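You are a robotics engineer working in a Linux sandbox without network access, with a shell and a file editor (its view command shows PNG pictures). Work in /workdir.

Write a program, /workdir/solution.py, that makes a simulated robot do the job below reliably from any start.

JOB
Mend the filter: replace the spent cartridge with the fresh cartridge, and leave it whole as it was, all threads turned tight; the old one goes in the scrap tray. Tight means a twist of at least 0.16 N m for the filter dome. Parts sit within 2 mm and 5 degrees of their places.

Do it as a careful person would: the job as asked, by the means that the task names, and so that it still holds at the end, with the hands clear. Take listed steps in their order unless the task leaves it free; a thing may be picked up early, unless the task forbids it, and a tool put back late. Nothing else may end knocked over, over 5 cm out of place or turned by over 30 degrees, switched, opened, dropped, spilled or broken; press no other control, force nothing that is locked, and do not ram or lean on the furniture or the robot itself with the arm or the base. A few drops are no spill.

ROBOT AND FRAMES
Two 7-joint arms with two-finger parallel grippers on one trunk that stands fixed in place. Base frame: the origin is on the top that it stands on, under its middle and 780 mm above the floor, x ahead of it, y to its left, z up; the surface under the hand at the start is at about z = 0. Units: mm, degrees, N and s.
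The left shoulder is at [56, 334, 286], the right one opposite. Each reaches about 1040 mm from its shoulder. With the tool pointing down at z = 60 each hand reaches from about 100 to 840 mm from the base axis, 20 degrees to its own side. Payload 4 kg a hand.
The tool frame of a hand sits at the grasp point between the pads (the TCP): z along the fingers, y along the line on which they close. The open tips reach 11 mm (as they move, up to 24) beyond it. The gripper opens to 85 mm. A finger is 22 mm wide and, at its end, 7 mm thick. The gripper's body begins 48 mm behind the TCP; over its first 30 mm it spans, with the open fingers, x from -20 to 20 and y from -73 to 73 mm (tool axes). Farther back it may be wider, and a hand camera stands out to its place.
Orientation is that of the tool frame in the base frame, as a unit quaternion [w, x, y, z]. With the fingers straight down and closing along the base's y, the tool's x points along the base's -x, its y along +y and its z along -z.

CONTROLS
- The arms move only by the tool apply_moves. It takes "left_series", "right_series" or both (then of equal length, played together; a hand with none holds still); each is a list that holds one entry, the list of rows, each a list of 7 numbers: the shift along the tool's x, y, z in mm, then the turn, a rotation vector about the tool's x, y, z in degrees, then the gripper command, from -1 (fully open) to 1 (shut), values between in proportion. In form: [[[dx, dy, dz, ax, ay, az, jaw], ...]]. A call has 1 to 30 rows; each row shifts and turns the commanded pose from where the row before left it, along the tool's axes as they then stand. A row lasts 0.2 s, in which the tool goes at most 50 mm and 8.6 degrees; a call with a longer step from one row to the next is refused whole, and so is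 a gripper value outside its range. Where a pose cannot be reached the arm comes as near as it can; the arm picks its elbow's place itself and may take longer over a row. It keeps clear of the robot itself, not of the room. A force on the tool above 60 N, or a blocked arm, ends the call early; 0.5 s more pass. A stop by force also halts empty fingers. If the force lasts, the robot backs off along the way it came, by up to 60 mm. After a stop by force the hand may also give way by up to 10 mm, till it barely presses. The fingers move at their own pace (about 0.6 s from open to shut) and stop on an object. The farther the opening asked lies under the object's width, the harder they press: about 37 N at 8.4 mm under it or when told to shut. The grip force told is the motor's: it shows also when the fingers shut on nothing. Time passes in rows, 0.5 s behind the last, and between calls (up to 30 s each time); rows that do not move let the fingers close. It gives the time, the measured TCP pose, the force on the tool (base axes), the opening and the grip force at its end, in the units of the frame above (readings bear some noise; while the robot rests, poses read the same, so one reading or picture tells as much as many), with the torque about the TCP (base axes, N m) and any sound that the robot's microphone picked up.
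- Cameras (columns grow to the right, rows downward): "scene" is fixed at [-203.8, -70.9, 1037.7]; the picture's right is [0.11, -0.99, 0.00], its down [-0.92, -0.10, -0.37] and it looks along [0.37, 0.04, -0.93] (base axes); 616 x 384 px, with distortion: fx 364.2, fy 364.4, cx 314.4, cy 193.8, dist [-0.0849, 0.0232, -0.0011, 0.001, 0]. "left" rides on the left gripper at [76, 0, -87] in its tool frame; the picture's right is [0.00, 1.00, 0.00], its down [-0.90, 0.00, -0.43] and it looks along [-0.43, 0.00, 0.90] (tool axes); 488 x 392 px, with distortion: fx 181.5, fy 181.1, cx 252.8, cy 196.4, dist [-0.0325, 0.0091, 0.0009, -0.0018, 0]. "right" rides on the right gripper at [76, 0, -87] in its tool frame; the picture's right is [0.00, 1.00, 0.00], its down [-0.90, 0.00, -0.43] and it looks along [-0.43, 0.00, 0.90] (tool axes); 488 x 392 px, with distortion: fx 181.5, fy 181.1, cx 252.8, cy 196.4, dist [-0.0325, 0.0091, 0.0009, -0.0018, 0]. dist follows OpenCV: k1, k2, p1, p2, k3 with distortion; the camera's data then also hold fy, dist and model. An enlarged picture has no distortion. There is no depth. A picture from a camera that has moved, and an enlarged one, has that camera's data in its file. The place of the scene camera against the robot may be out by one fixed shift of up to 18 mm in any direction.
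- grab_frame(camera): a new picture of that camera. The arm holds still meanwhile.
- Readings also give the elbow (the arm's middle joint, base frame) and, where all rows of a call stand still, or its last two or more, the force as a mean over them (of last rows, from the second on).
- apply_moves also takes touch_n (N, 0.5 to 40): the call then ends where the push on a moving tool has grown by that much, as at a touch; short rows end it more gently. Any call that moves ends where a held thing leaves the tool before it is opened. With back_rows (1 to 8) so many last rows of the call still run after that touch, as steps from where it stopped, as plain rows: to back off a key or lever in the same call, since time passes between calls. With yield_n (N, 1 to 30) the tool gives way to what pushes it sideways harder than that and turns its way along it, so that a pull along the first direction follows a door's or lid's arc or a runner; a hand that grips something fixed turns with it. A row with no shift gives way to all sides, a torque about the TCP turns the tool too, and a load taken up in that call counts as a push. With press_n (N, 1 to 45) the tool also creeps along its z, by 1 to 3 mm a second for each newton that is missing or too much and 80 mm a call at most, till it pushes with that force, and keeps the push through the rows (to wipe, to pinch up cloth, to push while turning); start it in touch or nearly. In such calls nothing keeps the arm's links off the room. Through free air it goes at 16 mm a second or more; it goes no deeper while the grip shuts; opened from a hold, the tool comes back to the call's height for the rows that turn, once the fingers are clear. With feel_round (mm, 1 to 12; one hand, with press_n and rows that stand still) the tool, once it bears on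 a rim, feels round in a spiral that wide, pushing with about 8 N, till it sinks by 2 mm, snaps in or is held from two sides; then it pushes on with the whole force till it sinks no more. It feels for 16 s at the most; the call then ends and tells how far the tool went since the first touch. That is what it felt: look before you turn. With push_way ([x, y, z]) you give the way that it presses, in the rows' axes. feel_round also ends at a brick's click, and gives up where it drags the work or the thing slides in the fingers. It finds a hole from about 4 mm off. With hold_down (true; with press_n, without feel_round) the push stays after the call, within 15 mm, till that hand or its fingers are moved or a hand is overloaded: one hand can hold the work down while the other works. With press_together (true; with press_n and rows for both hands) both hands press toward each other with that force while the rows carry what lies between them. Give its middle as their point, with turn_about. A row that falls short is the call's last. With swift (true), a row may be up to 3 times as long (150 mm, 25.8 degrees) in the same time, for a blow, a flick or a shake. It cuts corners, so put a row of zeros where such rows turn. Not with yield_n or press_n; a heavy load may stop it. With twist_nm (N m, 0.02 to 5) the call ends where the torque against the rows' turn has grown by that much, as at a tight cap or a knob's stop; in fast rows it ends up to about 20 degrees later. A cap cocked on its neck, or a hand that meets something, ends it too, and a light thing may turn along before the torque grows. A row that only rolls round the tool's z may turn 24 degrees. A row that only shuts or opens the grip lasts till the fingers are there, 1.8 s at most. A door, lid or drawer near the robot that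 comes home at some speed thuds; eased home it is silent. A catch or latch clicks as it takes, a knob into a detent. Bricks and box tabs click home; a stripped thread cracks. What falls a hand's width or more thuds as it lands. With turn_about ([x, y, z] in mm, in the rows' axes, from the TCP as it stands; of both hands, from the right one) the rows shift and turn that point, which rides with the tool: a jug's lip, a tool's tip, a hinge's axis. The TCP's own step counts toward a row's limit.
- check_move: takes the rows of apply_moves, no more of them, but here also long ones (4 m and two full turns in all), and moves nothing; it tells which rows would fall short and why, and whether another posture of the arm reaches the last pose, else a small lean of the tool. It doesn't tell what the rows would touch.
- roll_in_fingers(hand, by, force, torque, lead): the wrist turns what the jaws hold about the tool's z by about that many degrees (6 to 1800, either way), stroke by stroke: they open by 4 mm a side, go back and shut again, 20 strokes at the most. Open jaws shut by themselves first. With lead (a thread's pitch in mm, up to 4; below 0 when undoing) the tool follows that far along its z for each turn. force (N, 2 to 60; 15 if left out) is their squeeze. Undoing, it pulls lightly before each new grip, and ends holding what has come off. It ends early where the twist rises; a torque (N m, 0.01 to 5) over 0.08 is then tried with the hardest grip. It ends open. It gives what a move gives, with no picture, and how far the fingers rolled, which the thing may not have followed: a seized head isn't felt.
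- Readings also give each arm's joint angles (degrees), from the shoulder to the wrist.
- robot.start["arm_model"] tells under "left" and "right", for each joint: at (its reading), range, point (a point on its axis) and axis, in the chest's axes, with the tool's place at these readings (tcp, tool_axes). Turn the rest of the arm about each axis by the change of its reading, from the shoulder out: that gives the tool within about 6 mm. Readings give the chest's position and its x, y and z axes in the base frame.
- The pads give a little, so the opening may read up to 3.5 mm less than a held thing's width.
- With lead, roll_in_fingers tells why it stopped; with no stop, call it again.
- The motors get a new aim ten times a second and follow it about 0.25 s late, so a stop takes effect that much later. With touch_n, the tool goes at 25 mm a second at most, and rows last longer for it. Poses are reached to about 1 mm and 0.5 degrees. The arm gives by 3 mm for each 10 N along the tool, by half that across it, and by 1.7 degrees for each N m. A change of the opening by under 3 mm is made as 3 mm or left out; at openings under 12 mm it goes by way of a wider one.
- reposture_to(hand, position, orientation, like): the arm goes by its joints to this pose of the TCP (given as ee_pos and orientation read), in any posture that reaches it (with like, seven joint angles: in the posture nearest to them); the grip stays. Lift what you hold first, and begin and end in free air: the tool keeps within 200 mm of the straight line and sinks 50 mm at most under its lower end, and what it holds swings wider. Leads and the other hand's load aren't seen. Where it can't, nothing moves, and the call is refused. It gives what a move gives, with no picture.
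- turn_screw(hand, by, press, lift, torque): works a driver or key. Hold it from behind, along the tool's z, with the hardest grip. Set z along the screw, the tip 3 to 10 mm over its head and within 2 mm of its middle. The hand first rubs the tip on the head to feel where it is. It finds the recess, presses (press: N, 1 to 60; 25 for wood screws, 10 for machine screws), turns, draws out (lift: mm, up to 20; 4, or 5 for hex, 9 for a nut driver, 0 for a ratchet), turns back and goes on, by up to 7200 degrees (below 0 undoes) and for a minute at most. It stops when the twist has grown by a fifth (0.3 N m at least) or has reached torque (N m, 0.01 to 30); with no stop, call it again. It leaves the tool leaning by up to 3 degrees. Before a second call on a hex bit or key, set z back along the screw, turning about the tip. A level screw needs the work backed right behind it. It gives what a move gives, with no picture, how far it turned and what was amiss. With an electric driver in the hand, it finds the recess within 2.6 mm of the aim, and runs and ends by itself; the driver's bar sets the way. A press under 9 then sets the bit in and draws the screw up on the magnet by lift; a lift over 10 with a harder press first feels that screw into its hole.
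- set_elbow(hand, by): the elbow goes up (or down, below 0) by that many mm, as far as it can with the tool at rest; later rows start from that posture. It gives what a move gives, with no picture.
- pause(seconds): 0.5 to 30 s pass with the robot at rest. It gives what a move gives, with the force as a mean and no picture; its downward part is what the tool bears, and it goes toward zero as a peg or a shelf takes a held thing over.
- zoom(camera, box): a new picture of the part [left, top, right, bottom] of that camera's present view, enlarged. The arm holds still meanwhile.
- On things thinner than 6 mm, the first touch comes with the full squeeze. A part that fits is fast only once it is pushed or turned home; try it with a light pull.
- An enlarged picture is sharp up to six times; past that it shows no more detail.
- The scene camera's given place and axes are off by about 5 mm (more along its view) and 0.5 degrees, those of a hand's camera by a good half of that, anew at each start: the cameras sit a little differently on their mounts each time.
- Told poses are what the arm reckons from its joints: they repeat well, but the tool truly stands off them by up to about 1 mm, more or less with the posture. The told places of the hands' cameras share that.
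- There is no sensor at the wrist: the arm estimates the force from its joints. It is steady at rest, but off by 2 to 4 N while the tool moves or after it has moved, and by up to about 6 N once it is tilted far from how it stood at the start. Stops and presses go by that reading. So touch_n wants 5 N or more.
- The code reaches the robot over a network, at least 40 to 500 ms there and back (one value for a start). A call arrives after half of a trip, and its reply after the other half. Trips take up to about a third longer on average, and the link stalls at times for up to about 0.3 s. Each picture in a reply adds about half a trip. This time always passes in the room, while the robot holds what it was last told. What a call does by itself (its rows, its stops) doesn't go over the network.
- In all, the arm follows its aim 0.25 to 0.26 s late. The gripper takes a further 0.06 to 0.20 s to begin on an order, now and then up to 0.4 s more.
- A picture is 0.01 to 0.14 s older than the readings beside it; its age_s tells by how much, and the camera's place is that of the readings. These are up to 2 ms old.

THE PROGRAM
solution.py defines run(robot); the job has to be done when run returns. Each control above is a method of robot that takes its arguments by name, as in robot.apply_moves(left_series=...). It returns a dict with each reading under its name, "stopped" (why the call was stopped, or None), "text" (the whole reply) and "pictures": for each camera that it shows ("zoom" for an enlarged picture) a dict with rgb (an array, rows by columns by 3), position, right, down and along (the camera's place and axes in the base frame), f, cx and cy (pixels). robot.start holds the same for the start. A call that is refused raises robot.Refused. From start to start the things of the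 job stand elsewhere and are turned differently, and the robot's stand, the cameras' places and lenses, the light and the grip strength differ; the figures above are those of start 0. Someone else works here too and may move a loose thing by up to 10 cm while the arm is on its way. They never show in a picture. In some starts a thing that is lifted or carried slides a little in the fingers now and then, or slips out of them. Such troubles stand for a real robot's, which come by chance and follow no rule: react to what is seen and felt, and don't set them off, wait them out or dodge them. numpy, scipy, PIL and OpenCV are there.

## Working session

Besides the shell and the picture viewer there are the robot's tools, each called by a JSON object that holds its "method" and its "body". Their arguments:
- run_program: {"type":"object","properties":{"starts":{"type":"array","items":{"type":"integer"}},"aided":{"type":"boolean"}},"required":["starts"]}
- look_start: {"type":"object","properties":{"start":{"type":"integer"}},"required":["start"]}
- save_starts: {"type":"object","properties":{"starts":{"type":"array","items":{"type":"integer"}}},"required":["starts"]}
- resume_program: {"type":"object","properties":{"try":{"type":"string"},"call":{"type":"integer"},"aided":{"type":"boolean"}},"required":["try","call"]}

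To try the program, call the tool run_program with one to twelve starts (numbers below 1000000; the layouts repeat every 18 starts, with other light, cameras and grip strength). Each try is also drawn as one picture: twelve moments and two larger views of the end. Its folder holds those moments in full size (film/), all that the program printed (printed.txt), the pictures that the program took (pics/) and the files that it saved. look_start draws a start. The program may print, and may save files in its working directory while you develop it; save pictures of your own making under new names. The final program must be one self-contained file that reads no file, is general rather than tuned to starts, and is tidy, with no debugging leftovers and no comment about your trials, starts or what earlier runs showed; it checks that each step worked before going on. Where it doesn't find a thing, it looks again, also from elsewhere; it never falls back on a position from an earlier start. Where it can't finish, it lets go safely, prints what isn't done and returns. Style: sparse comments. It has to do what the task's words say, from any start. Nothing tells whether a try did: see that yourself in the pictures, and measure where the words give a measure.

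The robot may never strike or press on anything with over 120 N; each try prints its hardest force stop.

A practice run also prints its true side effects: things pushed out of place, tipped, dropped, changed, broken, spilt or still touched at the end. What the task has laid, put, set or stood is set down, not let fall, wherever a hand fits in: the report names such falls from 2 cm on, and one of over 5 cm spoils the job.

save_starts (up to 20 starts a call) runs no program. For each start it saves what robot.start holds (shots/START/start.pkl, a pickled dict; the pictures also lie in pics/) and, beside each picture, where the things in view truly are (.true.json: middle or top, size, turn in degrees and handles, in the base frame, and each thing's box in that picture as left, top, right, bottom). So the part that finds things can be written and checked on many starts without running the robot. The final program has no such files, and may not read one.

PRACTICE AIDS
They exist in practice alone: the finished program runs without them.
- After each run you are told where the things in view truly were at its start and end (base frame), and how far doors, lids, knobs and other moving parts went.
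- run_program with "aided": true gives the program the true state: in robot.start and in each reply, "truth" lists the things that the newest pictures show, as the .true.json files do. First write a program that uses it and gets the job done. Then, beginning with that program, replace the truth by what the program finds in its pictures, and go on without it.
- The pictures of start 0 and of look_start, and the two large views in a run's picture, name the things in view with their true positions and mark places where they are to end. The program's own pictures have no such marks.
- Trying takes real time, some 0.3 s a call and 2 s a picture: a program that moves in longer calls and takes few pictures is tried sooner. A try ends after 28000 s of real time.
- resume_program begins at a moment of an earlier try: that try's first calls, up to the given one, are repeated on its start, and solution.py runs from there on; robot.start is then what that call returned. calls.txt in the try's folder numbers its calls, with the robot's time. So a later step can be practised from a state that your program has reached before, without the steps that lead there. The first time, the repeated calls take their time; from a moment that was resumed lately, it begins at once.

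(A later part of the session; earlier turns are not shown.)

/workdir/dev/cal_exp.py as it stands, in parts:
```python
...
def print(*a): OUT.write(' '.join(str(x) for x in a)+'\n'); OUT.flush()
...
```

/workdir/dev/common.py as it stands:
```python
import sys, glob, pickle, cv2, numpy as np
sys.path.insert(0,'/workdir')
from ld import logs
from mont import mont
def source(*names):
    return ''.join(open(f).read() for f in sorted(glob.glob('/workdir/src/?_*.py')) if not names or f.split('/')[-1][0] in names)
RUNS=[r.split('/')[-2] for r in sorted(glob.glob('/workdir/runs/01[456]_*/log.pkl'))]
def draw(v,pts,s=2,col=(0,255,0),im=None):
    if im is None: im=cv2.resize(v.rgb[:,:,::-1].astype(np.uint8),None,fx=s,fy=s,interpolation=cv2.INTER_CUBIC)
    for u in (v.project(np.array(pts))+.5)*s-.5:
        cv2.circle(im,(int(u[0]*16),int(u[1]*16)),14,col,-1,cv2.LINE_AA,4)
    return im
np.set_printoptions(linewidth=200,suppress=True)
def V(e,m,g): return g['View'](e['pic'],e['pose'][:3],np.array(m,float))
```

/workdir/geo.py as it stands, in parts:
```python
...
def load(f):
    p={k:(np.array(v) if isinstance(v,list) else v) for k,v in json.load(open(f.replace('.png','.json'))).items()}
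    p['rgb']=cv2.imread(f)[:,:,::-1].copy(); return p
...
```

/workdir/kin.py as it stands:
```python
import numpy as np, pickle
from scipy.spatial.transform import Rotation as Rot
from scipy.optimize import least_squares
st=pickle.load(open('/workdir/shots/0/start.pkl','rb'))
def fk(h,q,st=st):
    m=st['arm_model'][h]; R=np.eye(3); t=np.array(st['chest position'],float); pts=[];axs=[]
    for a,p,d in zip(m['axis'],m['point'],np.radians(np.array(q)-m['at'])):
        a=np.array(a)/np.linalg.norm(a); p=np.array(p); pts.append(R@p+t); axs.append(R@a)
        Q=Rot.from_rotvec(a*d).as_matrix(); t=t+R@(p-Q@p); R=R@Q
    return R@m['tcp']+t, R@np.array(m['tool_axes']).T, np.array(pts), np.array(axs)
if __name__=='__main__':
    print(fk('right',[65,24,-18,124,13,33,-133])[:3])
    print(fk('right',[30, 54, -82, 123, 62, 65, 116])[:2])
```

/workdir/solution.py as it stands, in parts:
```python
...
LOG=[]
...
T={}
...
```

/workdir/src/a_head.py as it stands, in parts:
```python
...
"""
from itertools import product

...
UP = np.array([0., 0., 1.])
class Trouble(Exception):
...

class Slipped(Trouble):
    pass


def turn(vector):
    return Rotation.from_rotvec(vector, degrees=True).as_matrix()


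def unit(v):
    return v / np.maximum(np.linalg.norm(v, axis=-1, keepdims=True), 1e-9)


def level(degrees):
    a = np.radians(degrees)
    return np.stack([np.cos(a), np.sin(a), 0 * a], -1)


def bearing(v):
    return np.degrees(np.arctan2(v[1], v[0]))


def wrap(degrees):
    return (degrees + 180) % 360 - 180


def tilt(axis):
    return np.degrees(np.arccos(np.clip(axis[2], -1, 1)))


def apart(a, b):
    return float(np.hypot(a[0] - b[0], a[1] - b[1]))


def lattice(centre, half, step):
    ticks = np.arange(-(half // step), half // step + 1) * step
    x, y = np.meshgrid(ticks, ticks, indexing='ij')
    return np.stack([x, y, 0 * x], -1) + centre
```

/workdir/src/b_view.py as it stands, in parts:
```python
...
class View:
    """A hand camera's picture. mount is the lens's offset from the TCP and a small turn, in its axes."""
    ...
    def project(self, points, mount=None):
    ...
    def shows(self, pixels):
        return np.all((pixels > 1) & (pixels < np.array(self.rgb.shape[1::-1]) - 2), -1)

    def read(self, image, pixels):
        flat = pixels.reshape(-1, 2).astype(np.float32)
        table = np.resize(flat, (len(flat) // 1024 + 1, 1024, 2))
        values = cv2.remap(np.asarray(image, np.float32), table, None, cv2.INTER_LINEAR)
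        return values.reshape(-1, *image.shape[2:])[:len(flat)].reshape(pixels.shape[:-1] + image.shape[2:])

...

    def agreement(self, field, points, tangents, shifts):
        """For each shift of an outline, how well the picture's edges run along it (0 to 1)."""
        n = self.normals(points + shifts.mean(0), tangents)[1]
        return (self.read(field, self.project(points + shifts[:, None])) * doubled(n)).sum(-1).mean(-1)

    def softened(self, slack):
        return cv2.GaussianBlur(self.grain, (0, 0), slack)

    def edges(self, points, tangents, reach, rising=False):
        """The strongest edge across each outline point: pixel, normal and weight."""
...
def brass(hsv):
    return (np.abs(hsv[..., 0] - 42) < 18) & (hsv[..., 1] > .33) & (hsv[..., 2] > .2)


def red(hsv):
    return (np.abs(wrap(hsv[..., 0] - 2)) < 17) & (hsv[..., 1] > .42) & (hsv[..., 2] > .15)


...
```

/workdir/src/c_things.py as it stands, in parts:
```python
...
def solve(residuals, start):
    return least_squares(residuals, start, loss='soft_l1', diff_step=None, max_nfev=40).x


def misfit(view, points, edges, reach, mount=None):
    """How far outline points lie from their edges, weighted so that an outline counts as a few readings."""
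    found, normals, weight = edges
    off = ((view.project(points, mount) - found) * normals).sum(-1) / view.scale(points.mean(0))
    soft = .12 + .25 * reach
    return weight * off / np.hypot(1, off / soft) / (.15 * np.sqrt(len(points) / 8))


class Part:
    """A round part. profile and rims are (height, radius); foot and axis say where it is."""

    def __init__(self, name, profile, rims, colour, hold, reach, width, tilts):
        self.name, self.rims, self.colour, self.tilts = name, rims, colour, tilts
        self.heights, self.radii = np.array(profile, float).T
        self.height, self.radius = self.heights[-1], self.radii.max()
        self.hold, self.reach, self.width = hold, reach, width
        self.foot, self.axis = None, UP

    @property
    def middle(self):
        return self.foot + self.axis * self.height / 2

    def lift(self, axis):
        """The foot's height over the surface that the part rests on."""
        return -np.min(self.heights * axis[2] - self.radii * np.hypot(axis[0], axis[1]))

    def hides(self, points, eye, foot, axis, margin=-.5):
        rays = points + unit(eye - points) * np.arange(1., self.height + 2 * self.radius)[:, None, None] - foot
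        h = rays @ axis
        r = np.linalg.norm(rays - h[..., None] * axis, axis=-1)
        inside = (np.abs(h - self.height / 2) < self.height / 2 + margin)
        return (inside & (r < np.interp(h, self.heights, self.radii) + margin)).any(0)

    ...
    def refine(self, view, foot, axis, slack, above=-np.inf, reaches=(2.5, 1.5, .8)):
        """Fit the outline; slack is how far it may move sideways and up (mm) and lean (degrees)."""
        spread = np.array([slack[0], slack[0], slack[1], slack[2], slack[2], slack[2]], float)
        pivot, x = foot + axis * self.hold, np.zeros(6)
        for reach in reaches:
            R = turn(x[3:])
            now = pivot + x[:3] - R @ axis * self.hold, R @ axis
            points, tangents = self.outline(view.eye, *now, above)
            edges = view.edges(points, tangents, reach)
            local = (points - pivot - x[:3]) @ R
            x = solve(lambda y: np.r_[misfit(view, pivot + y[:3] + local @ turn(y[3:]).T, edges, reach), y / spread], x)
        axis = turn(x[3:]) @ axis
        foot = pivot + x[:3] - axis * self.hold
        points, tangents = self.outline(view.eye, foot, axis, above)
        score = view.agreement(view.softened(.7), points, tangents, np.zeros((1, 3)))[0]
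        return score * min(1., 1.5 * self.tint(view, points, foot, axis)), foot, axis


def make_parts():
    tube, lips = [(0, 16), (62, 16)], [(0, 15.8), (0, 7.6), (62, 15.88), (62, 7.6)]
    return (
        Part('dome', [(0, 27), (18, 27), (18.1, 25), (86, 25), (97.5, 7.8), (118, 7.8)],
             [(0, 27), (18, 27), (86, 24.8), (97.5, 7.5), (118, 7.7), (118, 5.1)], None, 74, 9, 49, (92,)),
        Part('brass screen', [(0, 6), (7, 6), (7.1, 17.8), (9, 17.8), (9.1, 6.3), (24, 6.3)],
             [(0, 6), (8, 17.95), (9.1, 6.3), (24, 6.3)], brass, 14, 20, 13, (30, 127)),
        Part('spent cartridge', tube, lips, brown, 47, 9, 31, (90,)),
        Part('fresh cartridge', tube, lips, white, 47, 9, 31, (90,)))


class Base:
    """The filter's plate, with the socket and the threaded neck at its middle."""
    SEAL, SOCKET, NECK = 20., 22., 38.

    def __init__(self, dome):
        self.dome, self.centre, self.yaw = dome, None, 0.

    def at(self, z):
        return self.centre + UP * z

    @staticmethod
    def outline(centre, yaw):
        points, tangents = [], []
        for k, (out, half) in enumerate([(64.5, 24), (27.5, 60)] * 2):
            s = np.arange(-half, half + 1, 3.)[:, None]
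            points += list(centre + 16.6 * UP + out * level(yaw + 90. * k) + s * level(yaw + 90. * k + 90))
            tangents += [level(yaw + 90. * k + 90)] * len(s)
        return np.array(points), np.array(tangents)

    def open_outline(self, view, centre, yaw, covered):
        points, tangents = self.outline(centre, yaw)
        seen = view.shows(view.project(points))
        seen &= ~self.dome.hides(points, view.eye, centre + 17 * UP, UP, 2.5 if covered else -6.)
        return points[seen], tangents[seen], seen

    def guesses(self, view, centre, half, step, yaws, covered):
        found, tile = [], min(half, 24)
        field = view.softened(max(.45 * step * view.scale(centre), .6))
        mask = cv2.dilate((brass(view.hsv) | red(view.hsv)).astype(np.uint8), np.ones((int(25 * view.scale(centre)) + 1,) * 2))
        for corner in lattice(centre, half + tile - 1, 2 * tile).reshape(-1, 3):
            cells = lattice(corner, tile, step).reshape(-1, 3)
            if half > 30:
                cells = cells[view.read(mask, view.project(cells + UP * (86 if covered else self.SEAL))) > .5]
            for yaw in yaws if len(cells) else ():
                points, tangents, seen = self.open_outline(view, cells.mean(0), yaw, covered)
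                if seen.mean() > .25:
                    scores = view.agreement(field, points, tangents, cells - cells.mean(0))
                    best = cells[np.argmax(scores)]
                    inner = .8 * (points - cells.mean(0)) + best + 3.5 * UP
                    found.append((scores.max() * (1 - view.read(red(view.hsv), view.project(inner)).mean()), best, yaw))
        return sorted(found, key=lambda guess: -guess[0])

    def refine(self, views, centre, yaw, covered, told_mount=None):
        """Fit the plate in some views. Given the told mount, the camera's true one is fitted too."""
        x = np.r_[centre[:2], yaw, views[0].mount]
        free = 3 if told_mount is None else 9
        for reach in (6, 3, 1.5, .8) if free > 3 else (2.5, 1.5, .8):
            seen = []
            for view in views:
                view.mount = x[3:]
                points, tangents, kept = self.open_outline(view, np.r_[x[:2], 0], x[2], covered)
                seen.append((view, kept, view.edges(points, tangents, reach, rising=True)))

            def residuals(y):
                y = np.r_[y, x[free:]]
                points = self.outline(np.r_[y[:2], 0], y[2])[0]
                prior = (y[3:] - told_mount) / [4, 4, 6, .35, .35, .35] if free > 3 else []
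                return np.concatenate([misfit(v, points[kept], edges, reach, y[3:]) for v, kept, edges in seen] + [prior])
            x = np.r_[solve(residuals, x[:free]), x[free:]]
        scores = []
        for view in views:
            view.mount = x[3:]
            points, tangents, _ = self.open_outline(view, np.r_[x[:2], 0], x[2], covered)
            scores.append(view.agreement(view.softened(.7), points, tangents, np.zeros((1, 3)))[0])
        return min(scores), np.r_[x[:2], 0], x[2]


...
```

```bash
cd /workdir && for r in runs/01[456]_*; do echo $r; grep -E "turned|tight|lifted" $r/log.txt | sed -E 's/^[0-9]+ r //; s/p\[[^,]*, [^,]*, ([^,]*), [^,]*, [^,]*, ([^]]*)\] F\[[^,]*, [^,]*, ([^]]*)\] Tz([^ ]*) .* j\[[^]]*\] ?(.{0,12}).*/z\1 h\2 F\3 T\4 \5/' | tr '\n' '|' | sed 's/turned: //g; s/tight: /t /g' ; echo; done; python -c "
import pickle
st=pickle.load(open('shots/0/start.pkl','rb')); print(st['arm_model']['right']['range']); print(st['pictures']['left'].keys())"; cat dev/t7.py
```

```text
runs/014_start2

runs/014_start3

runs/015_start15
lifted: z120.2 h-70.0 F-1.9 T-0.15  |z107.9 h-250.0 F9.2 T0.01  |z106.0 h-250.0 F8.1 T-0.07  |z104.5 h-249.9 F11.1 T-0.02  |z103.2 h-245.5 F0.0 T-0.14 stopped in r|t z103.2 h-246.5 F10.6 T0.21  |t z103.2 h-248.8 F11.1 T0.21  |t z103.2 h-250.6 F10.3 T0.24  |t z103.2 h-252.6 F10.2 T0.25  |t z103.1 h-254.6 F10.3 T0.29  |
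runs/015_start17
lifted: z120.6 h-70.0 F-3.4 T-0.03  |
runs/015_start3
lifted: z120.2 h-70.0 F1.2 T0.01  |z107.7 h-249.8 F7.9 T-0.05  |z106.7 h-249.9 F11.1 T0.1  |z105.9 h-249.6 F12.4 T-0.08  |z104.8 h-245.9 F3.0 T-0.22 stopped in r|t z104.7 h-247.2 F13.4 T0.3  |t z104.8 h-249.2 F14.6 T0.29  |t z104.7 h-251.2 F12.3 T0.25  |t z104.8 h-252.8 F12.3 T0.38  |
runs/015_start4
lifted: z120.0 h-70.0 F0.1 T-0.12  |z108.5 h-249.9 F7.7 T-0.06  |z107.5 h-250.0 F12.8 T-0.05  |z106.4 h-250.0 F11.5 T-0.01  |z105.0 h-248.9 F0.0 T-0.12 stopped in r|t z105.0 h-249.8 F11.0 T0.29  |t z104.9 h-251.7 F11.6 T0.44  |
runs/015_start6
lifted: z120.7 h-70.0 F-1.4 T-0.11  |z107.5 h-249.8 F8.9 T0.04  |z106.5 h-249.8 F10.7 T0.08  |z105.3 h-249.6 F10.3 T0.11  |z104.2 h-235.3 F0.3 T-0.01 stopped in r|t z104.1 h-236.9 F12.9 T0.16  |t z104.1 h-238.4 F13.1 T0.13  |t z104.1 h-240.7 F11.7 T0.12  |t z104.0 h-242.5 F13.5 T0.25  |t z104.0 h-244.6 F12.2 T0.43  |
runs/015_start8
lifted: z120.7 h-69.8 F-1.5 T-0.16  |z106.7 h-249.9 F8.1 T-0.01  |z105.2 h-250.0 F7.2 T-0.02  |z103.6 h-249.8 F8.5 T0.02  |z102.2 h-249.2 F10.8 T0.31  |z102.4 h-72.4 F-0.8 T-0.22 stopped in r|t z102.2 h-73.6 F10.2 T0.27  |t z101.8 h-75.3 F10.9 T0.29  |t z100.8 h-77.5 F7.1 T0.25  |t z100.5 h-79.6 F9.0 T0.33  |t z100.1 h-81.4 F8.2 T0.32  |
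runs/016_start18
lifted: z120.3 h-70.0 F-0.7 T-0.18  |
runs/016_start19
lifted: z120.9 h-69.9 F0.1 T-0.14  |z113.8 h-249.6 F8.0 T0.08  |z113.1 h-249.8 F10.4 T0.04  |z112.1 h-249.6 F10.6 T0.11  |z110.7 h-249.5 F10.0 T0.21  |z110.8 h-71.7 F0.4 T-0.21 stopped in r|t z110.8 h-72.6 F10.8 T0.31  |t z110.7 h-74.2 F11.1 T0.46  |
runs/016_start23
lifted: z120.3 h-70.2 F-1.1 T-0.1  |z107.2 h-249.8 F6.8 T0.02  |z105.9 h-250.0 F9.4 T0.08  |z104.5 h-250.0 F9.2 T-0.05  |z103.0 h-249.6 F8.9 T0.29  |z102.9 h-74.0 F-0.6 T-0.19 stopped in r|t z102.9 h-74.9 F10.1 T0.26  |t z102.6 h-76.7 F9.8 T0.47  |
runs/016_start25
lifted: z120.2 h-70.2 F-2.5 T-0.03  |z107.6 h-249.6 F7.8 T0.12  |z106.2 h-249.7 F10.9 T0.02  |z104.8 h-249.8 F10.2 T0.12  |z103.4 h-240.2 F-0.4 T-0.1 stopped in r|t z103.4 h-241.6 F12.3 T0.13  |t z103.4 h-243.5 F10.9 T0.24  |t z103.4 h-245.5 F11.5 T0.29  |t z103.4 h-247.6 F10.3 T0.26  |t z103.4 h-249.3 F9.9 T0.23  |
runs/016_start27
lifted: z120.1 h-70.0 F-2.0 T-0.07  |z107.5 h-249.6 F9.2 T-0.04  |z106.2 h-249.6 F7.5 T-0.04  |z104.5 h-249.9 F8.1 T-0.05  |z103.7 h-238.8 F-0.3 T-0.22 stopped in r|t z103.6 h-239.9 F10.9 T0.2  |t z103.6 h-242.3 F9.6 T0.26  |t z103.6 h-244.0 F10.9 T0.3  |t z103.6 h-245.8 F10.9 T0.3  |t z103.5 h-248.0 F9.2 T0.31  |
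runs/016_start28
lifted: z121.0 h-69.8 F-0.4 T-0.03  |z108.3 h-249.9 F9.1 T0.04  |z107.2 h-249.8 F13.2 T0.06  |z105.9 h-249.9 F12.4 T0.04  |z104.4 h-243.2 F1.9 T-0.08 stopped in r|t z104.3 h-244.4 F11.3 T0.16  |t z104.4 h-246.3 F11.1 T0.22  |t z104.4 h-248.2 F10.4 T0.25  |t z104.3 h-250.2 F11.2 T0.24  |t z104.3 h-252.2 F11.4 T0.27  |
runs/016_start29
lifted: z120.4 h-70.0 F-1.5 T0.02  |z107.5 h-250.0 F7.8 T0.08  |z106.5 h-249.9 F11.7 T0.11  |z104.9 h-249.8 F11.2 T0.12  |z103.5 h-240.0 F0.6 T-0.19 stopped in r|t z103.4 h-241.4 F11.3 T0.25  |t z103.4 h-243.1 F11.2 T0.23  |t z103.4 h-245.3 F10.9 T0.33  |t z103.2 h-247.2 F10.9 T0.32  |t z103.2 h-249.1 F10.9 T0.35  |
runs/016_start30
lifted: z120.5 h-69.9 F0.7 T-0.07  |z111.8 h-249.9 F7.8 T0.0  |z110.5 h-249.9 F10.6 T-0.11  |z109.2 h-250.0 F10.3 T0.19  |z108.3 h-187.7 F-0.7 T0.02 stopped in r|t z108.2 h-189.4 F10.1 T-0.01  |t z108.2 h-191.6 F7.8 T-0.11  |t z108.2 h-193.7 F9.6 T-0.2  |t z108.1 h-195.5 F9.6 T-0.17  |t z108.1 h-197.4 F10.2 T-0.19  |
runs/016_start31
lifted: z120.4 h-70.0 F-0.5 T0.04  |z108.1 h-250.0 F8.7 T0.17  |z106.3 h-249.9 F8.9 T0.11  |z104.7 h-249.9 F9.4 T0.22  |z103.9 h-248.1 F1.3 T0.06 stopped in r|t z103.9 h-249.6 F11.9 T0.46  |
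runs/016_start32
lifted: z120.4 h-69.8 F-1.0 T-0.11  |
runs/016_start34
lifted: z120.3 h-70.2 F-0.4 T0.03  |z107.8 h-250.2 F6.9 T-0.03  |z108.3 h-128.3 F2.2 T0.07 stopped in r|t z108.2 h-130.2 F12.0 T0.14  |t z108.2 h-132.1 F11.9 T0.2  |t z108.2 h-134.4 F11.8 T0.2  |t z108.2 h-136.5 F11.2 T0.15  |t z108.2 h-138.2 F11.4 T0.13  |
runs/016_start35
lifted: z120.3 h-70.3 F-1.3 T-0.07  |z108.3 h-250.0 F8.0 T-0.09  |z107.0 h-250.0 F10.7 T0.01  |z105.9 h-250.2 F10.4 T-0.07  |z104.5 h-249.4 F8.9 T0.2  |z104.4 h-71.4 F-0.3 T-0.07 stopped in r|t z104.4 h-72.4 F12.0 T0.29  |t z104.3 h-74.2 F10.5 T0.45  |
[[-175.0, 175.0], [-126.0, 126.0], [-175.0, 175.0], [2.0, 145.0], [-175.0, 175.0], [-117.0, 117.0], [-175.0, 175.0]]
dict_keys(['position', 'right', 'down', 'along', 'f', 'cx', 'cy', 'fy', 'dist', 'model', 'age_s', 'rgb'])
from common import *
import time, collections
exec(source('a','b','c')); G=globals()
M=pickle.load(open('mounts.pkl','rb'))
dome,screen,spent,fresh=make_parts()
NAME={dome:'filter dome',screen:'brass screen',spent:'spent cartridge',fresh:'fresh cartridge'}
R=collections.defaultdict(list); rng=np.random.default_rng(0); t0=time.time(); ims={}
for r in RUNS:
    for e in logs(r):
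        if e['side']!='right': continue
        for tag,p in (('dome parked',dome),('screen parked',screen),('screen',screen),('spent',spent),('fresh seated',fresh),('fresh',fresh),('base',dome),('done',dome)):
            if e['tag']!=tag or NAME[p] not in e['truth']: continue
            v=V(e,M[r],G); t=np.array(e['truth'][NAME[p]]['centre'],float); tf=t-UP*p.height/2
            g=p.guesses(v,t+np.r_[rng.uniform(-5,5,2),0],9,1.2,[UP],(tf[2],))
            if not g: print('none',r,tag,t,v.project(t),v.read(v.hsv,v.project(t))); continue
            g=g[0]
            above=39 if tag in('spent','fresh seated') else -99
            s,f,a=p.refine(v,g[1],UP,(10,.5,.5),above)
            s2,f2,a2=p.refine(v,f,UP,(10,10,10),above)
            R[tag].append(np.r_[g[0],s,f-tf,s2,f2-tf,tilt(a2)])
            ims[tag]=draw(v,p.outline(v.eye,f,a,above)[0],1)
for k,a in R.items():
    a=np.array(a); print(k,len(a),'\n mean',a.mean(0).round(2),'\n min ',a.min(0).round(2),'\n max ',a.max(0).round(2))
print(time.time()-t0); mont(list(ims.values()),'../m1.png',4,.9)grep: runs/014_start2/log.txt: No such file or directory
grep: runs/014_start3/log.txt: No such file or directory
```

```bash
cd /workdir && python -c "
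from kin import *
np.set_printoptions(suppress=True,precision=1)
for h in ('left','right'):
  for q in ([-20,14,0,74,0,92,0],[-35,20,0,80,0,85,0],[74,8,0,105,0,67,-70],[65,10,-10,100,0,70,-70]):
    t,R,p,a=fk(h,q); print(h,q,t,R[:,0],R[:,2],p[3],p[5])
"; grep -h -E "survey|elbow| in:" runs/016_start19/log.txt runs/016_start23/log.txt | cut -c1-200; python - <<'EOF'
import pickle,glob,numpy as np
for f in sorted(glob.glob('/workdir/shots/*/start.pkl')):
    s=pickle.load(open(f,'rb')); print(f.split('/')[-2],s['left_ee_pos'],s['right_ee_pos'],np.round(s['left_joint angles']),np.round(s['right_joint angles']))
EOF
```

```text
left [-20, 14, 0, 74, 0, 92, 0] [451.4 471.1 395.4] [0.9 0.3 0. ] [-0.  0. -1.] [153.9 369.7 694. ] [451.4 471.1 704.9]
left [-35, 20, 0, 80, 0, 85, 0] [410.2 573.6 318.2] [ 0.8  0.6 -0.1] [-0.1 -0.  -1. ] [174.9 416.8 681.1] [432.3 589.1 626.5]
left [74, 8, 0, 105, 0, 67, -70] [154.7  -4.7 270. ] [ 1.  -0.1  0. ] [ 0. -0. -1.] [ 81.3 275.2 702.4] [154.8  -4.7 579.5]
left [65, 10, -10, 100, 0, 70, -70] [154.4 -24.  284.4] [ 1.  -0.1 -0. ] [-0. -0. -1.] [ 95.3 267.1 700.3] [163.2 -20.9 593.7]
right [-20, 14, 0, 74, 0, 92, 0] [ 451.5 -471.   395.4] [ 0.9 -0.3 -0. ] [-0.  0. -1.] [ 154.  -369.9  694. ] [ 451.4 -471.1  704.9]
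right [-35, 20, 0, 80, 0, 85, 0] [ 410.3 -573.5  318.1] [ 0.8 -0.6 -0.1] [-0.1  0.1 -1. ] [ 174.9 -417.   681.1] [ 432.3 -589.1  626.4]
right [74, 8, 0, 105, 0, 67, -70] [154.7   4.8 270. ] [1.  0.1 0. ] [ 0. -0. -1.] [  81.4 -275.1  702.4] [154.9   4.8 579.5]
right [65, 10, -10, 100, 0, 70, -70] [154.4  24.1 284.4] [ 1.   0.1 -0. ] [-0.  0. -1.] [  95.5 -267.   700.3] [163.3  20.9 593.7]
12 l elbow: p[450.1, 469.6, 400.3, -0.0, -0.2, 179.8] F[-0.4, -0.2, -0.3] Tz-0.06 gap 85.1 g 0.0 j[-23, 13, -4, 73, 1, 92, 19]  
20 r elbow: p[129.7, -0.5, 300.6, -0.2, -0.1, -180.0] F[-0.4, -1.0, -0.7] Tz0.13 gap 85.1 g 0.1 j[39, 8, -44, 101, 6, 72, -84]  
21 r survey: p[129.7, -0.5, 300.6, -0.2, -0.1, -180.0] F[-0.4, -0.9, -0.7] Tz0.13 gap 85.1 g 0.1 j[39, 8, -44, 101, 6, 72, -84]  
206 r elbow: p[117.1, -5.0, 199.3, -0.1, -0.0, -180.0] F[0.5, 0.1, 0.4] Tz-0.09 gap 52.0 g 0.1 j[56, 13, -27, 115, 7, 53, -88]  
217 r elbow: p[450.9, -469.7, 397.9, 0.1, 0.3, -180.0] F[-0.6, 0.0, 1.1] Tz-0.04 gap 52.0 g 0.1 j[0, 14, 28, 74, -6, 93, 26]  
221 l in: p[149.4, 0.3, 379.8, 0.1, 0.2, 170.1] F[1.7, 3.0, 0.3] Tz-0.05 gap 85.1 g 0.1 j[24, 9, -59, 87, 7, 87, -73]  
289 l elbow: p[450.7, 469.2, 399.1, -0.1, 0.1, 180.0] F[-1.1, 0.6, 0.1] Tz-0.07 gap 52.0 g 0.1 j[-23, 14, -5, 73, 1, 92, 18]  
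294 r elbow: p[149.7, -0.6, 379.8, -0.1, 0.1, -180.1] F[2.1, 1.2, 0.1] Tz0.06 gap 52.0 g 0.2 j[47, 5, -29, 88, 2, 87, -77]  
10 l elbow: p[449.9, 469.8, 399.8, -0.2, 0.1, 179.8] F[-1.0, -1.4, 0.1] Tz0.09 gap 85.2 g 0.1 j[-18, 13, 2, 73, 0, 92, 20]  
18 r elbow: p[130.0, 0.2, 300.0, -0.1, 0.0, -180.1] F[-0.3, -1.6, -1.2] Tz0.08 gap 85.2 g 0.0 j[42, 7, -39, 101, 5, 72, -83]  
19 r survey: p[130.0, 0.2, 299.9, -0.1, -0.0, -180.0] F[-0.3, -1.6, -1.2] Tz0.08 gap 85.2 g 0.1 j[42, 7, -39, 101, 5, 72, -83]  
191 r elbow: p[116.7, -4.9, 199.8, 0.0, -0.1, -180.0] F[-0.5, 0.4, -0.7] Tz0.06 gap 52.5 g 0.0 j[59, 12, -24, 115, 6, 53, -86]  
201 r elbow: p[450.0, -469.6, 400.7, 0.0, -0.0, -180.0] F[-0.2, 0.0, -0.4] Tz-0.08 gap 52.5 g 0.0 j[3, 14, 32, 74, -7, 93, 27]  
205 l in: p[149.6, 0.1, 378.7, 0.2, -0.2, 170.1] F[0.8, -0.3, 0.0] Tz-0.08 gap 85.2 g 0.1 j[28, 8, -53, 87, 6, 87, -72]  
272 l elbow: p[449.9, 469.2, 399.6, 0.0, -0.1, 180.0] F[-1.0, -2.3, 0.0] Tz-0.09 gap 52.5 g 0.1 j[-16, 13, 5, 73, -1, 92, 21]  
277 r elbow: p[149.8, 0.0, 380.6, 0.0, -0.0, -180.0] F[0.1, -1.0, -1.5] Tz-0.05 gap 52.5 g 0.0 j[50, 5, -26, 88, 2, 87, -77]  
0 [455.4, 296.8, 320.5] [447.3, -105.5, 307.8] [-45.  39. -91.  89.  39.  92. 135.] [  8.  23. -32.  82.  12.  79. 139.]
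1 [476.0, 261.1, 262.3] [429.1, -166.3, 321.5] [-10.  20. -27.  93.  10.  70. 161.] [ -8.  18. -44.  88.  13.  79. 143.]
10 [422.4, 181.9, 347.9] [414.6, -198.5, 334.5] [ -0.  13. -29.  86.   6.  83. 152.] [-27.  19. -64.  90.  17.  82. 142.]
11 [440.6, 133.1, 265.8] [414.5, -198.5, 335.0] [  7.  21. -28.  91.  10.  70. 143.] [-30.  22. -71.  90.  21.  84. 137.]
12 [520.6, 251.8, 265.9] [443.2, -122.3, 270.5] [-29.  42. -72.  83.  40.  84. 137.] [  4.  23. -36.  89.  14.  72. 139.]
13 [430.5, 161.5, 267.6] [426.2, -172.4, 351.1] [ -4.  20. -39.  94.  13.  70. 142.] [-10.  17. -46.  84.  12.  84. 145.]
14 [483.7, 247.5, 331.9] [437.3, -142.6, 355.4] [-22.  24. -50.  81.  18.  84. 152.] [  0.  18. -37.  79.  11.  86. 143.]
15 [361.7, 104.3, 356.9] [480.8, -253.5, 317.9] [ 17.  10. -24.  87.   4.  84. 139.] [-33.  34. -76.  83.  33.  88. 139.]
16 [469.7, 274.0, 261.0] [449.9, -95.3, 277.2] [-36.  33. -70.  94.  32.  76. 141.] [ 10.  25. -32.  84.  13.  74. 137.]
17 [435.7, 324.9, 337.2] [372.4, -53.9, 331.3] [-53.  34. -91.  89.  34.  91. 143.] [ 33.  15. -11.  84.   3.  80. 136.]
2 [447.7, 105.6, 321.6] [488.2, -238.9, 248.8] [ 12.  21. -26.  80.   9.  81. 142.] [-24.  31. -57.  91.  27.  73. 143.]
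3 [398.9, 229.1, 310.1] [437.6, -141.8, 311.3] [-42.  31. -89.  97.  31.  84. 129.] [ -1.  20. -39.  86.  13.  78. 141.]
4 [414.0, 199.9, 290.5] [488.2, -238.8, 257.1] [ -6.  13. -32.  97.   7.  72. 152.] [-25.  31. -58.  90.  27.  74. 143.]
5 [430.3, 162.8, 346.6] [490.9, -233.1, 275.1] [ -0.  16. -33.  84.   9.  83. 147.] [-25.  32. -61.  87.  28.  78. 142.]
6 [486.5, 573.9, 249.9] [376.4, 12.2, 329.5] [ -10.   29.   33.   82.  -16.   73. -136.] [ 47.  21.  -1.  76.   0.  83. 133.]
7 [417.7, 194.3, 278.7] [430.7, -160.1, 335.9] [ -6.  15. -33.  97.   9.  70. 150.] [ -8.  18. -44.  85.  13.  82. 143.]
8 [437.0, 142.2, 252.9] [481.3, -252.4, 274.0] [ -0.  23. -38.  94.  15.  69. 140.] [-32.  34. -69.  89.  32.  79. 139.]
9 [366.5, 85.5, 337.9] [467.1, -278.0, 345.1] [ 25.  12. -17.  88.   4.  81. 138.] [-39.  30. -77.  82.  30.  90. 144.]
```

```bash
cd /workdir && mkdir -p old && cp src/a_head.py src/b_view.py src/c_things.py old/ && python - <<'EOF'
import re
s=open('src/a_head.py').read()
s=s.replace('''class Slipped(Trouble):
    pass


''','')
s=s.replace("from itertools import product","from itertools import islice, product")
open('src/a_head.py','w').write(s)

s=open('src/c_things.py').read()
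head=s[:s.index('class Base:')]
head=head.replace("loss='soft_l1', diff_step=None, max_nfev","loss='soft_l1', max_nfev")
head=head.replace('''    """A round part. profile and rims are (height, radius); foot and axis say where it is."""

    def __init__(self, name, profile, rims, colour, hold, reach, width, tilts):
        self.name, self.rims, self.colour, self.tilts = name, rims, colour, tilts
        self.heights, self.radii = np.array(profile, float).T
        self.height, self.radius = self.heights[-1], self.radii.max()
        self.hold, self.reach, self.width = hold, reach, width
        self.foot, self.axis = None, UP
''','''    """A round part. Its profile and rims are (height, radius); foot and axis say where it is.

    It is gripped at the height hold, where it is width wide, with the TCP reach behind that place.
    tilts are the angles at which it can lie, and match is the score that shows it in a picture.
    """

    def __init__(self, name, profile, rims, colour, hold, reach, width, tilts, match):
        self.name, self.rims, self.colour, self.tilts, self.match = name, rims, colour, tilts, match
        self.heights, self.radii = np.array(profile, float).T
        self.height, self.radius = self.heights[-1], self.radii.max()
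        self.hold, self.reach, self.width = hold, reach, width
        self.foot, self.axis, self.known = None, UP, False
''')
head=head.replace('''    def lift(self, axis):''','''    def place(self, foot, axis=UP):
        self.foot, self.axis, self.known = foot, axis, True

    def lift(self, axis):''')
head=head.replace('''        points, tangents = self.outline(view.eye, foot, axis, above)
        score = view.agreement(view.softened(.7), points, tangents, np.zeros((1, 3)))[0]
''','''        points, tangents = self.outline(view.eye, foot, axis, above)
        score = view.agreement(view.softened(.7), points, tangents)[0]
''')
head=head[:head.index('def make_parts')]+'''def make_parts():
    tube, lips = [(0, 16), (62, 16)], [(0, 15.8), (0, 7.6), (62, 15.88), (62, 7.6)]
    return (
        Part('dome', [(0, 27), (18, 27), (18.1, 25), (86, 25), (97.5, 7.8), (118, 7.8)],
             [(0, 27), (18, 27), (86, 24.8), (97.5, 7.5), (118, 7.7), (118, 5.1)], None, 74, 9, 49, (92,), .42),
        Part('brass screen', [(0, 6), (7, 6), (7.1, 17.8), (9, 17.8), (9.1, 6.3), (24, 6.3)],
             [(0, 6), (8, 17.95), (9.1, 6.3), (24, 6.3)], brass, 14, 20, 13, (30, 127), .6),
        Part('spent cartridge', tube, lips, brown, 47, 9, 31, (90,), .52),
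        Part('fresh cartridge', tube, lips, white, 47, 9, 31, (90,), .52))


'''
tail='''class Base:
    """The filter's plate, with the socket and the threaded neck at its middle."""
    PLATE, SEAL, NECK, PITCH = 18., 20., 38., 3.
    SEATS = 22., 77., 26.  # where the cartridge, the screen and the loose dome have their feet

    def __init__(self, dome):
        self.dome, self.centre, self.yaw = dome, None, 0.

    def at(self, z):
        return self.centre + UP * z

    @staticmethod
    def outline(centre, yaw):
        points, tangents = [], []
        for k, (out, half) in enumerate([(64.5, 24), (27.5, 60)] * 2):
            s = np.arange(-half, half + 1, 3.)[:, None]
            points += list(centre + 16.6 * UP + out * level(yaw + 90. * k) + s * level(yaw + 90. * k + 90))
            tangents += [level(yaw + 90. * k + 90)] * len(s)
        return np.array(points), np.array(tangents)

    def open_outline(self, view, centre, yaw):
        points, tangents = self.outline(centre, yaw)
        seen = view.shows(view.project(points)) & ~self.dome.hides(points, view.eye, centre + 17 * UP, UP, 2.5)
        return points[seen], tangents[seen], seen

    def guesses(self, view, centre, half, step):
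        """Places and turns around centre where the picture suits the plate, best first."""
        found, tile = [], min(half, 24)
        field, reds = view.softened(max(.45 * step * view.scale(centre), .6)), red(view.hsv)
        marks = cv2.dilate((brass(view.hsv) | reds).astype(np.uint8), np.ones((int(25 * view.scale(centre)) + 1,) * 2))
        for corner in lattice(centre, half + tile - 1, 2 * tile).reshape(-1, 3):
            cells = lattice(corner, tile, step).reshape(-1, 3)
            if half > tile:
                cells = cells[sum(view.read(marks, view.project(cells + UP * z)) for z in self.SEATS[:2]) > .5]
            for yaw in self.yaw + np.arange(-90, 90, 1.4 * step) if len(cells) else ():
                points, tangents, seen = self.open_outline(view, cells.mean(0), yaw)
                if seen.mean() > .25:
                    scores = view.agreement(field, points, tangents, cells - cells.mean(0))
                    best = cells[np.argmax(scores)]
                    inner = .8 * (points - cells.mean(0)) + best + 3.5 * UP
                    found.append((scores.max() * (1 - view.read(reds, view.project(inner)).mean()), best, yaw))
        return sorted(found, key=lambda guess: -guess[0])

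    def fit(self, views, near, half, told_mount=None):
        """Fit the plate in some views, and keep a good fit. Given the told mount, the true one is fitted too."""
        seeds = [guess[1:] for view in views for guess in self.guesses(view, near, half, 1.5)[:1]]
        if len(seeds) < len(views):
            return False
        x = np.r_[seeds[0][0][:2], seeds[0][1], views[0].mount]
        free = 3 if told_mount is None else 9
        for reach in (4, 2.5, 1.5, .8):
            seen = []
            for view, seed in zip(views, seeds):
                points, tangents, kept = self.open_outline(view, *seed)
                seen.append((view, kept, view.edges(points, tangents, reach, rising=True)))

            def residuals(y):
                y = np.r_[y, x[free:]]
                points = self.outline(np.r_[y[:2], 0], y[2])[0]
                prior = (y[3:] - told_mount) / [4, 4, 6, .35, .35, .35] if free > 3 else []
                return np.concatenate([misfit(v, points[kept], edges, reach, y[3:]) for v, kept, edges in seen] + [prior])

            x = np.r_[solve(residuals, x[:free]), x[free:]]
            seeds = [(np.r_[x[:2], 0], x[2])] * len(views)
            for view in views:
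                view.mount = x[3:]
        self.score = min(view.agreement(view.softened(.7), *self.open_outline(view, *seeds[0])[:2])[0] for view in views)
        if self.score > .55:
            self.centre, self.yaw = seeds[0]
        return self.score > .55


class Tray:
    FLOOR, RIM = 4., 28.

    def __init__(self):
        self.centre, self.yaw, self.half = None, 0., np.zeros(2)

    def find(self, view, base):
        cells = lattice(np.r_[view.tcp[:2], self.RIM / 2], 450, 2)
        mask = view.read(red(view.hsv), view.project(cells)) > .5
        mask &= np.linalg.norm(cells - base.at(self.RIM / 2), axis=-1) > 36
        count, labels = cv2.connectedComponents(cv2.dilate(mask.astype(np.uint8), np.ones((7, 7))))
        for label in sorted(range(1, count), key=lambda k: -np.sum(labels == k))[:3]:
            blob = cells[mask & (labels == label)][:, :2].astype(np.float32)
            centre, size, yaw = cv2.minAreaRect(blob)
            if 80 < min(size) < 120 and 110 < max(size) < 160 and 4 * len(blob) > .4 * size[0] * size[1]:
                self.centre, self.yaw, self.half = np.r_[centre, 0], yaw, np.array(size) / 2 - 6
                return True
        return False

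    def holds(self, point, margin):
        return bool(np.all(np.abs((point - self.centre) @ turn([0, 0, self.yaw]))[:2] < self.half - margin))

    def rim(self):
        square = [(s, t) for s, t in product(np.linspace(-1, 1, 9), repeat=2) if max(abs(s), abs(t)) == 1]
        return self.centre[:2] + (square * self.half) @ turn([0, 0, self.yaw])[:2, :2].T


class Counter:
    """Which parts of the counter have been seen bare: ever, since glare moves between views, and lately."""
    STEP = 3

    def __init__(self):
        self.cells = lattice(np.array([250., 0, 0]), 600, self.STEP)
        self.ever = self.lately = np.zeros(self.cells.shape[:2], bool)

    def add(self, view, fingertips):
        pixels = view.project(self.cells)
        seen = view.shows(pixels) & (pixels[..., 1] < view.project(fingertips)[1] - 5)
        seen &= np.linalg.norm(self.cells - view.eye, axis=-1) < 1.5 * view.eye[2]
        if not seen.any():
            return
        _, saturation, value = np.moveaxis(view.read(view.hsv, pixels), -1, 0)
        energy = view.read(view.energy, pixels)
        distance = np.linalg.norm(self.cells[..., :2] - view.tcp[:2], axis=-1)
        near = seen & (distance < distance[seen].min() + 180)
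        busy = value > 1.9 * np.median(value[near]) + .04
        busy |= (saturation > .4) & (value > .2)
        busy |= energy > 5 * np.median(energy[near]) + 1e-3
        self.lately = seen & (cv2.dilate(busy.astype(np.uint8), np.ones((3, 3))) == 0)
        self.ever = self.ever | self.lately

    def block(self, point):
        self.ever = self.ever & (np.linalg.norm(self.cells[..., :2] - point[:2], axis=-1) > 30)

    def room(self, points, lately=False):
        """How far each point is from anything that isn't bare counter."""
        free = cv2.distanceTransform((self.lately if lately else self.ever).astype(np.uint8), cv2.DIST_L2, 5)
        index = np.rint((points[..., :2] - self.cells[0, 0, :2]) / self.STEP).astype(int).clip(0, len(self.cells) - 1)
        return free[index[..., 0], index[..., 1]] * self.STEP
'''
open('src/c_things.py','w').write(head+tail)
s=open('src/b_view.py').read()
s=s.replace("def agreement(self, field, points, tangents, shifts):","def agreement(self, field, points, tangents, shifts=np.zeros((1, 3))):")
open('src/b_view.py','w').write(s)
EOF
cat > src/d_arm.py <<'EOF'


# ---- the arms ----

def axes(pose):
    return Rotation.from_euler('xyz', pose[..., 3:], degrees=True).as_matrix() * [1, -1, -1]


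def plumb(point, z, heading):
    return np.array([point[0], point[1], z, 0, 0, heading], float)


def shifted(pose, shift, heading=0.):
    return pose + np.r_[shift, 0, 0, heading]


def backed(pose, z):
    """The pose drawn back along the fingers until the TCP is at least at height z."""
    along = axes(pose)[:, 2]
    return shifted(pose, along * max(z - pose[2], 0) / min(along[2], -.6))


class Load:
    """A held part: its foot and axis in the tool's frame, and the tilt at which it is to be let go."""

    def __init__(self, part, width, foot, axis, pose):
        self.part, self.width, self.last_tilt = part, width, 0.
        self.fix(foot, axis, pose)

    def fix(self, foot, axis, pose):
        self.foot, self.axis = (foot - pose[:3]) @ axes(pose), axis @ axes(pose)
        self.slant = np.degrees(np.arctan2(self.axis[0], -self.axis[2]))

    def at(self, pose):
        return pose[:3] + axes(pose) @ self.foot, axes(pose) @ self.axis

    def bottom(self, pose):
        foot, axis = self.at(pose)
        return foot[2] - self.part.lift(axis)

    def resting(self, site, heading):
        """The pose that has the part resting with its middle over the site."""
        pose = np.array([0, 0, 0, 0, self.last_tilt - self.slant, heading])
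        foot, axis = self.at(pose)
        middle = foot + axis * self.part.height / 2
        return shifted(pose, site - np.r_[middle[:2], self.bottom(pose)])

    def balls(self):
        part, across = self.part, np.cross(self.axis, [0, 1, 0])
        ring = level(np.arange(0, 360, 45.))[:, :2] @ [across, [0, 1, 0]]
        return np.array([[*(self.foot + h * self.axis + (part.radius - 4) * out), 5]
                         for h in np.linspace(5, part.height - 5, 4) for out in ring])


class Arm:
    """One arm. aim is the pose that it was last told."""

    def __init__(self, robot, side):
        self.robot, self.side, self.reply = robot, side, robot.start
        self.sign = 1 if side == 'left' else -1
        self.shoulder = np.array([56., 334. * self.sign, 286.])
        self.aim, self.opening, self.load = self.pose, 85., None
        self.lens = robot.start['pictures'][side]
        told = np.array([self.lens[k] for k in ('right', 'down', 'along')], float).T
        self.lens_axes = axes(self.aim).T @ told
        self.told_mount = np.r_[(self.lens['position'] - self.aim[:3]) @ told, 0, 0, 0]
        self.mount, self.calibrated = self.told_mount, False

    def __getitem__(self, name):
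        return np.array(self.reply[f'{self.side}_{name}'], float)

    @property
    def pose(self):
        tool = Rotation.from_quat(np.roll(self['orientation'], -1)).as_matrix()
        roll, pitch, heading = Rotation.from_matrix(tool * [1, -1, -1]).as_euler('xyz', degrees=True)
        near = self.facing(self['ee_pos']) - self.sign * self['joint angles'][6]
        return np.r_[self['ee_pos'], roll, pitch, near + wrap(heading - near)]

    def facing(self, point):
        return bearing(point - self.shoulder)

    def headings(self, point):
        return self.facing(point) + np.arange(-150, 151, 10.)

    def suits(self, poses):
        """A rough test of reach, by the wrist's distance and the bend that it needs."""
        along = axes(poses)[:, :, 2]
        wrist = poses[:, :3] - 310 * along - self.shoulder
        span, out = np.linalg.norm(wrist, axis=-1), unit(wrist * [1, 1, 0])
        drop = np.arccos(np.clip((span ** 2 + 314 ** 2 - 420 ** 2) / (628 * span), -1, 1)) - np.arcsin(wrist[:, 2] / span)
        bend = np.arctan2(-along[:, 2], (along * out).sum(-1)) - drop
        return (span > 255) & (span < 700) & (bend > .15) & (bend < 1.95)

    def ask(self, control, **arguments):
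        try:
            return getattr(self.robot, control)(**arguments)
        except self.robot.Refused as refusal:
            raise Trouble(f'{control} was refused: {refusal}') from None

    def do(self, control, **arguments):
        self.reply, load = self.ask(control, **arguments), self.load
        if load and ('left the tool' in (self.reply['stopped'] or '') or self['finger_gap'] < load.width - 6):
            self.aim, self.load = self.pose, None
            load.part.foot = load.at(self.aim)[0]
            raise Trouble(f'the {load.part.name} slipped out of the fingers')
        return self.reply['stopped']

    def series(self, poses):
        """Rows in steps of 0.1, with each remainder carried on to the next."""
        rows, p, R = [], self.aim[:3], axes(self.aim)
        for pose in poses:
            shift = np.round(R.T @ (pose[:3] - p), 1)
            twist = np.round(Rotation.from_matrix(R.T @ axes(pose)).as_rotvec(degrees=True), 1)
            p, R = p + R @ shift, R @ turn(twist)
            rows.append([float(v) for v in (*shift, *twist, 1 - self.opening / 42.5)])
        return {self.side + '_series': [rows]}

    def reaches(self, poses):
        path = []
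        for a, b in zip([self.aim] + poses, poses):
            path += list(np.linspace(a, b, int(np.abs(b - a)[3:].max() // 60) + 2)[1:])
        try:
            return 'fall short' not in self.ask('check_move', **self.series(path))['text']
        except Trouble:
            return False

    def play(self, poses, **options):
        for k in range(0, len(poses), 30):
            before, after = self.aim, poses[k:k + 30][-1]
            stopped = self.do('apply_moves', **self.series(poses[k:k + 30]), **options)
            if stopped and 'lies on the row' in stopped:
                way = after[:3] - before[:3]
                self.aim = before + (after - before) * ((self.pose[:3] - before[:3]) @ way) / max(way @ way, 1e-9)
            else:
                self.aim = self.pose if stopped else after.copy()
            if stopped:
                return stopped
        return None

    def line(self, goal, step, swing=8.):
        d = goal - self.aim
        n = max(np.linalg.norm(d[:3]) / step, (np.hypot(d[3], d[4]) + abs(d[5])) / swing)
        weights = np.ones(1) if n <= 1 else np.r_[.5, np.ones(int(np.ceil(n)) - 1), .5]
        return [self.aim + d * s for s in np.cumsum(weights) / weights.sum()]

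    def go(self, goal, step=20.):
        """A move through free air."""
        stopped = self.play(self.line(goal, step))
        miss = self.pose - self.aim
        if stopped or np.linalg.norm(miss[:3]) > 8 or np.abs(miss[3:]).max() > 4:
            self.play([self.pose])
            raise Trouble(stopped or f'the {self.side} arm fell short of its goal')
        self.aim = self.aim + .25 * miss

    def settle(self, goal):
        """A move that is trimmed until the reading agrees with the goal."""
        self.go(goal, 8)
        for _ in range(3):
            self.do('pause', seconds=.5)
            miss = (goal - self.pose) * [1, 1, 1, .5, .5, .5]
            if np.linalg.norm(miss[:2]) < .35 and abs(miss[2]) < .8:
                break
            self.play([self.aim + .85 * np.clip(miss, -2, 2)])
        self.aim = goal.copy()

    def feel(self, goal, force, step):
        """Move toward the goal, and tell whether something was met."""
        return self.play(self.line(goal, step), touch_n=force) is not None

    def grip(self, opening):
        self.opening = opening
        self.play([self.aim])
        return float(self['finger_gap'])

    def swing(self, point, joints):
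        self.go(shifted(self.aim, UP * max(point[2] - self.aim[2], 0)), 35)
        stopped = self.do('reposture_to', hand=self.side, position=list(point), orientation=[0, 1, 0, 0], like=list(joints))
        self.aim = self.pose
        if stopped:
            raise Trouble(stopped)

    def look(self, point=None, radius=0.):
        """A picture of the hand's camera, enlarged around a point if one is given."""
        self.do('pause', seconds=.5)
        pose, lens = self.pose, self.lens
        if point is None:
            return View(self.ask('grab_frame', camera=self.side)['pictures'][self.side], pose[:3], self.mount)
        x, y, depth = (point - pose[:3]) @ axes(pose) @ self.lens_axes - self.mount[:3]
        size, scale = np.array(np.shape(lens['rgb'])[1::-1]), lens['f'] / max(depth, 1.)
        half = size * np.clip(radius * scale / size[1], 1 / 12, 1 / 2)
        middle = np.clip([lens['cx'] + scale * x, lens['cy'] + scale * y], half, size - half)
        box = [int(v) for v in (*(middle - half), *(middle + half))]
        return View(self.ask('zoom', camera=self.side, box=box)['pictures']['zoom'], pose[:3], self.mount)
EOF
cat > src/e_bench.py <<'EOF'


# ---- room to move ----

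SEAT, TRAY, ASIDE = 'seat', 'tray', 'aside'

# upright cylinders (x, y, radius, bottom, top): the counter and the robot's own trunk
FIXTURES = ([(0, 0, 5000, -100, 0), (0, 0, 50, 0, 95), (20, 0, 35, 95, 118), (55, 13, 21, 95, 118), (55, -13, 21, 95, 118),
             (60, 330, 52, 0, 360), (60, -330, 52, 0, 360)]
            + [(14 - .238 * z, 0, 34, z - 20, z + 20) for z in range(135, 700, 40)])


def hand_balls(opening):
    """The hand as balls (x, y, z, radius) in the tool's frame."""
    balls = [(80, 0, -100, 28), (45, 0, -115, 28), (0, 0, -85, 38), (0, 0, -130, 42),
             (0, 0, -185, 50), (0, 0, -245, 50), (0, 0, -310, 60)]
    for side in (-1, 1):
        balls += [(0, side * (opening / 2 + 4), 12, 11), (0, side * (opening / 2 + 12), -22, 16),
                  (0, side * (38 + .2 * opening), -62, 22)]
    return np.array(balls, float)


def clearances(poses, balls, posts):
    """For each pose and ball, the gap to the nearest post, and the ball's place."""
    centres = poses[:, None, :3] + balls[:, :3] @ axes(poses).transpose(0, 2, 1)
    beside = np.linalg.norm(centres[..., None, :2] - posts[:, :2], axis=-1) - posts[:, 2]
    beyond = np.maximum(centres[..., 2:] - posts[:, 4], posts[:, 3] - centres[..., 2:])
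    gaps = np.hypot(beside.clip(0), beyond.clip(0)) + np.maximum(beside, beyond).clip(max=0)
    return gaps.min(-1) - balls[:, 3], centres


class Bench:
    """What is known to stand where, and the ways for a hand among it. stack is what sits on the base."""

    def __init__(self):
        self.parts = self.dome, self.screen, self.spent, self.fresh = make_parts()
        self.base, self.tray, self.counter = Base(self.dome), Tray(), Counter()
        self.stack = [self.spent, self.screen, self.dome]

    def posts(self, without=None):
        posts, base = [], self.base
        if base.centre is not None:
            posts += [(*(base.centre + s * level(base.yaw))[:2], r, 0, base.PLATE)
                      for s, r in ((-72, 12), (-40, 36), (0, 32), (40, 36), (72, 12))]
            posts.append((*base.centre[:2], 22, 0, base.NECK))
        if self.tray.centre is not None:
            posts += [(*point, 4, 0, self.tray.RIM) for point in self.tray.rim()]
        for part in self.parts:
            for h in np.linspace(0, part.height, 4) if part.known and part is not without else ():
                x, y, z = part.foot + h * part.axis
                posts.append((x, y, part.radius, 0, z + part.radius * np.hypot(*part.axis[:2])))
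        return np.array(posts + FIXTURES, float)

    def raised(self, pose, load):
        """The pose lifted until its load is clear of all that it stands in."""
        foot, axis = load.at(pose)
        posts = self.posts(load.part)[:-len(FIXTURES)]
        under = np.linalg.norm(posts[:, :2] - (foot + axis * load.part.height / 2)[:2], axis=-1) < posts[:, 2] + load.part.radius
        return shifted(pose, UP * max(posts[under, 4].max(initial=self.tray.RIM) + 16 - load.bottom(pose), 0))

    def route(self, arm, start, goal, load):
        """Up, over and down, as low and as straight as clears everything; None if there is no such way."""
        balls = np.vstack([hand_balls(load.width), load.balls()]) if load else hand_balls(85)
        posts = self.posts(load and load.part)
        need = np.minimum(clearances(np.array([start, goal]), balls, posts)[0].min(0) - 1, 14)
        for rise, detour in sorted(product(range(0, 220, 20), (0, 50, 100, 170)), key=lambda way: way[0] + .6 * way[1]):
            a, b = (np.r_[end[:2], max(start[2], goal[2]) + rise, end[3:]] for end in (start, goal))
            middle = shifted((a + b) / 2, (detour, 0, 0))
            path = np.vstack([np.linspace(a, middle, 20), np.linspace(middle, b, 20)])
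            if (clearances(path, balls, posts)[0] > need).all() and arm.suits(path[5:-5]).all():
                return [a, middle, b, goal] if detour else [a, b, goal]
        return None

    def costs(self, arm, poses, opening, part):
        """How awkward each pose is: crowded, over clutter, leaning, facing the trunk or near the wrist's end."""
        balls = hand_balls(opening)
        gaps, centres = clearances(poses, balls, self.posts(part))
        low = (1 - (centres[..., 2] - balls[:, 3]) / 260).clip(0)
        cost = ((20 - gaps).clip(0) ** 2 / 4 + .1 * low * (balls[:, 3] + 10 - self.counter.room(centres)).clip(0)).sum(-1)
        cost += poses[:, 4] ** 2 / 40 - 3 * (level(poses[:, 5]) * unit(poses[:, :3] * [1, 1, 0])).sum(-1)
        cost += 2 * ((poses[:, 5] - arm.facing(poses[:, :3].mean(0))) / 150) ** 4
        return np.where((gaps.min(-1) > 0) & arm.suits(poses), cost, np.inf)

    def stroke(self, arm):
        """The headings between which this arm can turn the dome, or None."""
        headings = arm.headings(self.base.centre)
        z = self.base.SEAL + self.dome.hold + self.dome.reach
        costs = self.costs(arm, np.array([plumb(self.base.centre, z, h) for h in headings]), 70, self.dome)
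        for n in (18, 9):
            cost, k = min((costs[k:k + n + 1].sum(), k) for k in range(len(costs) - n))
            if cost < np.inf:
                return headings[k], headings[k + n]
        return None

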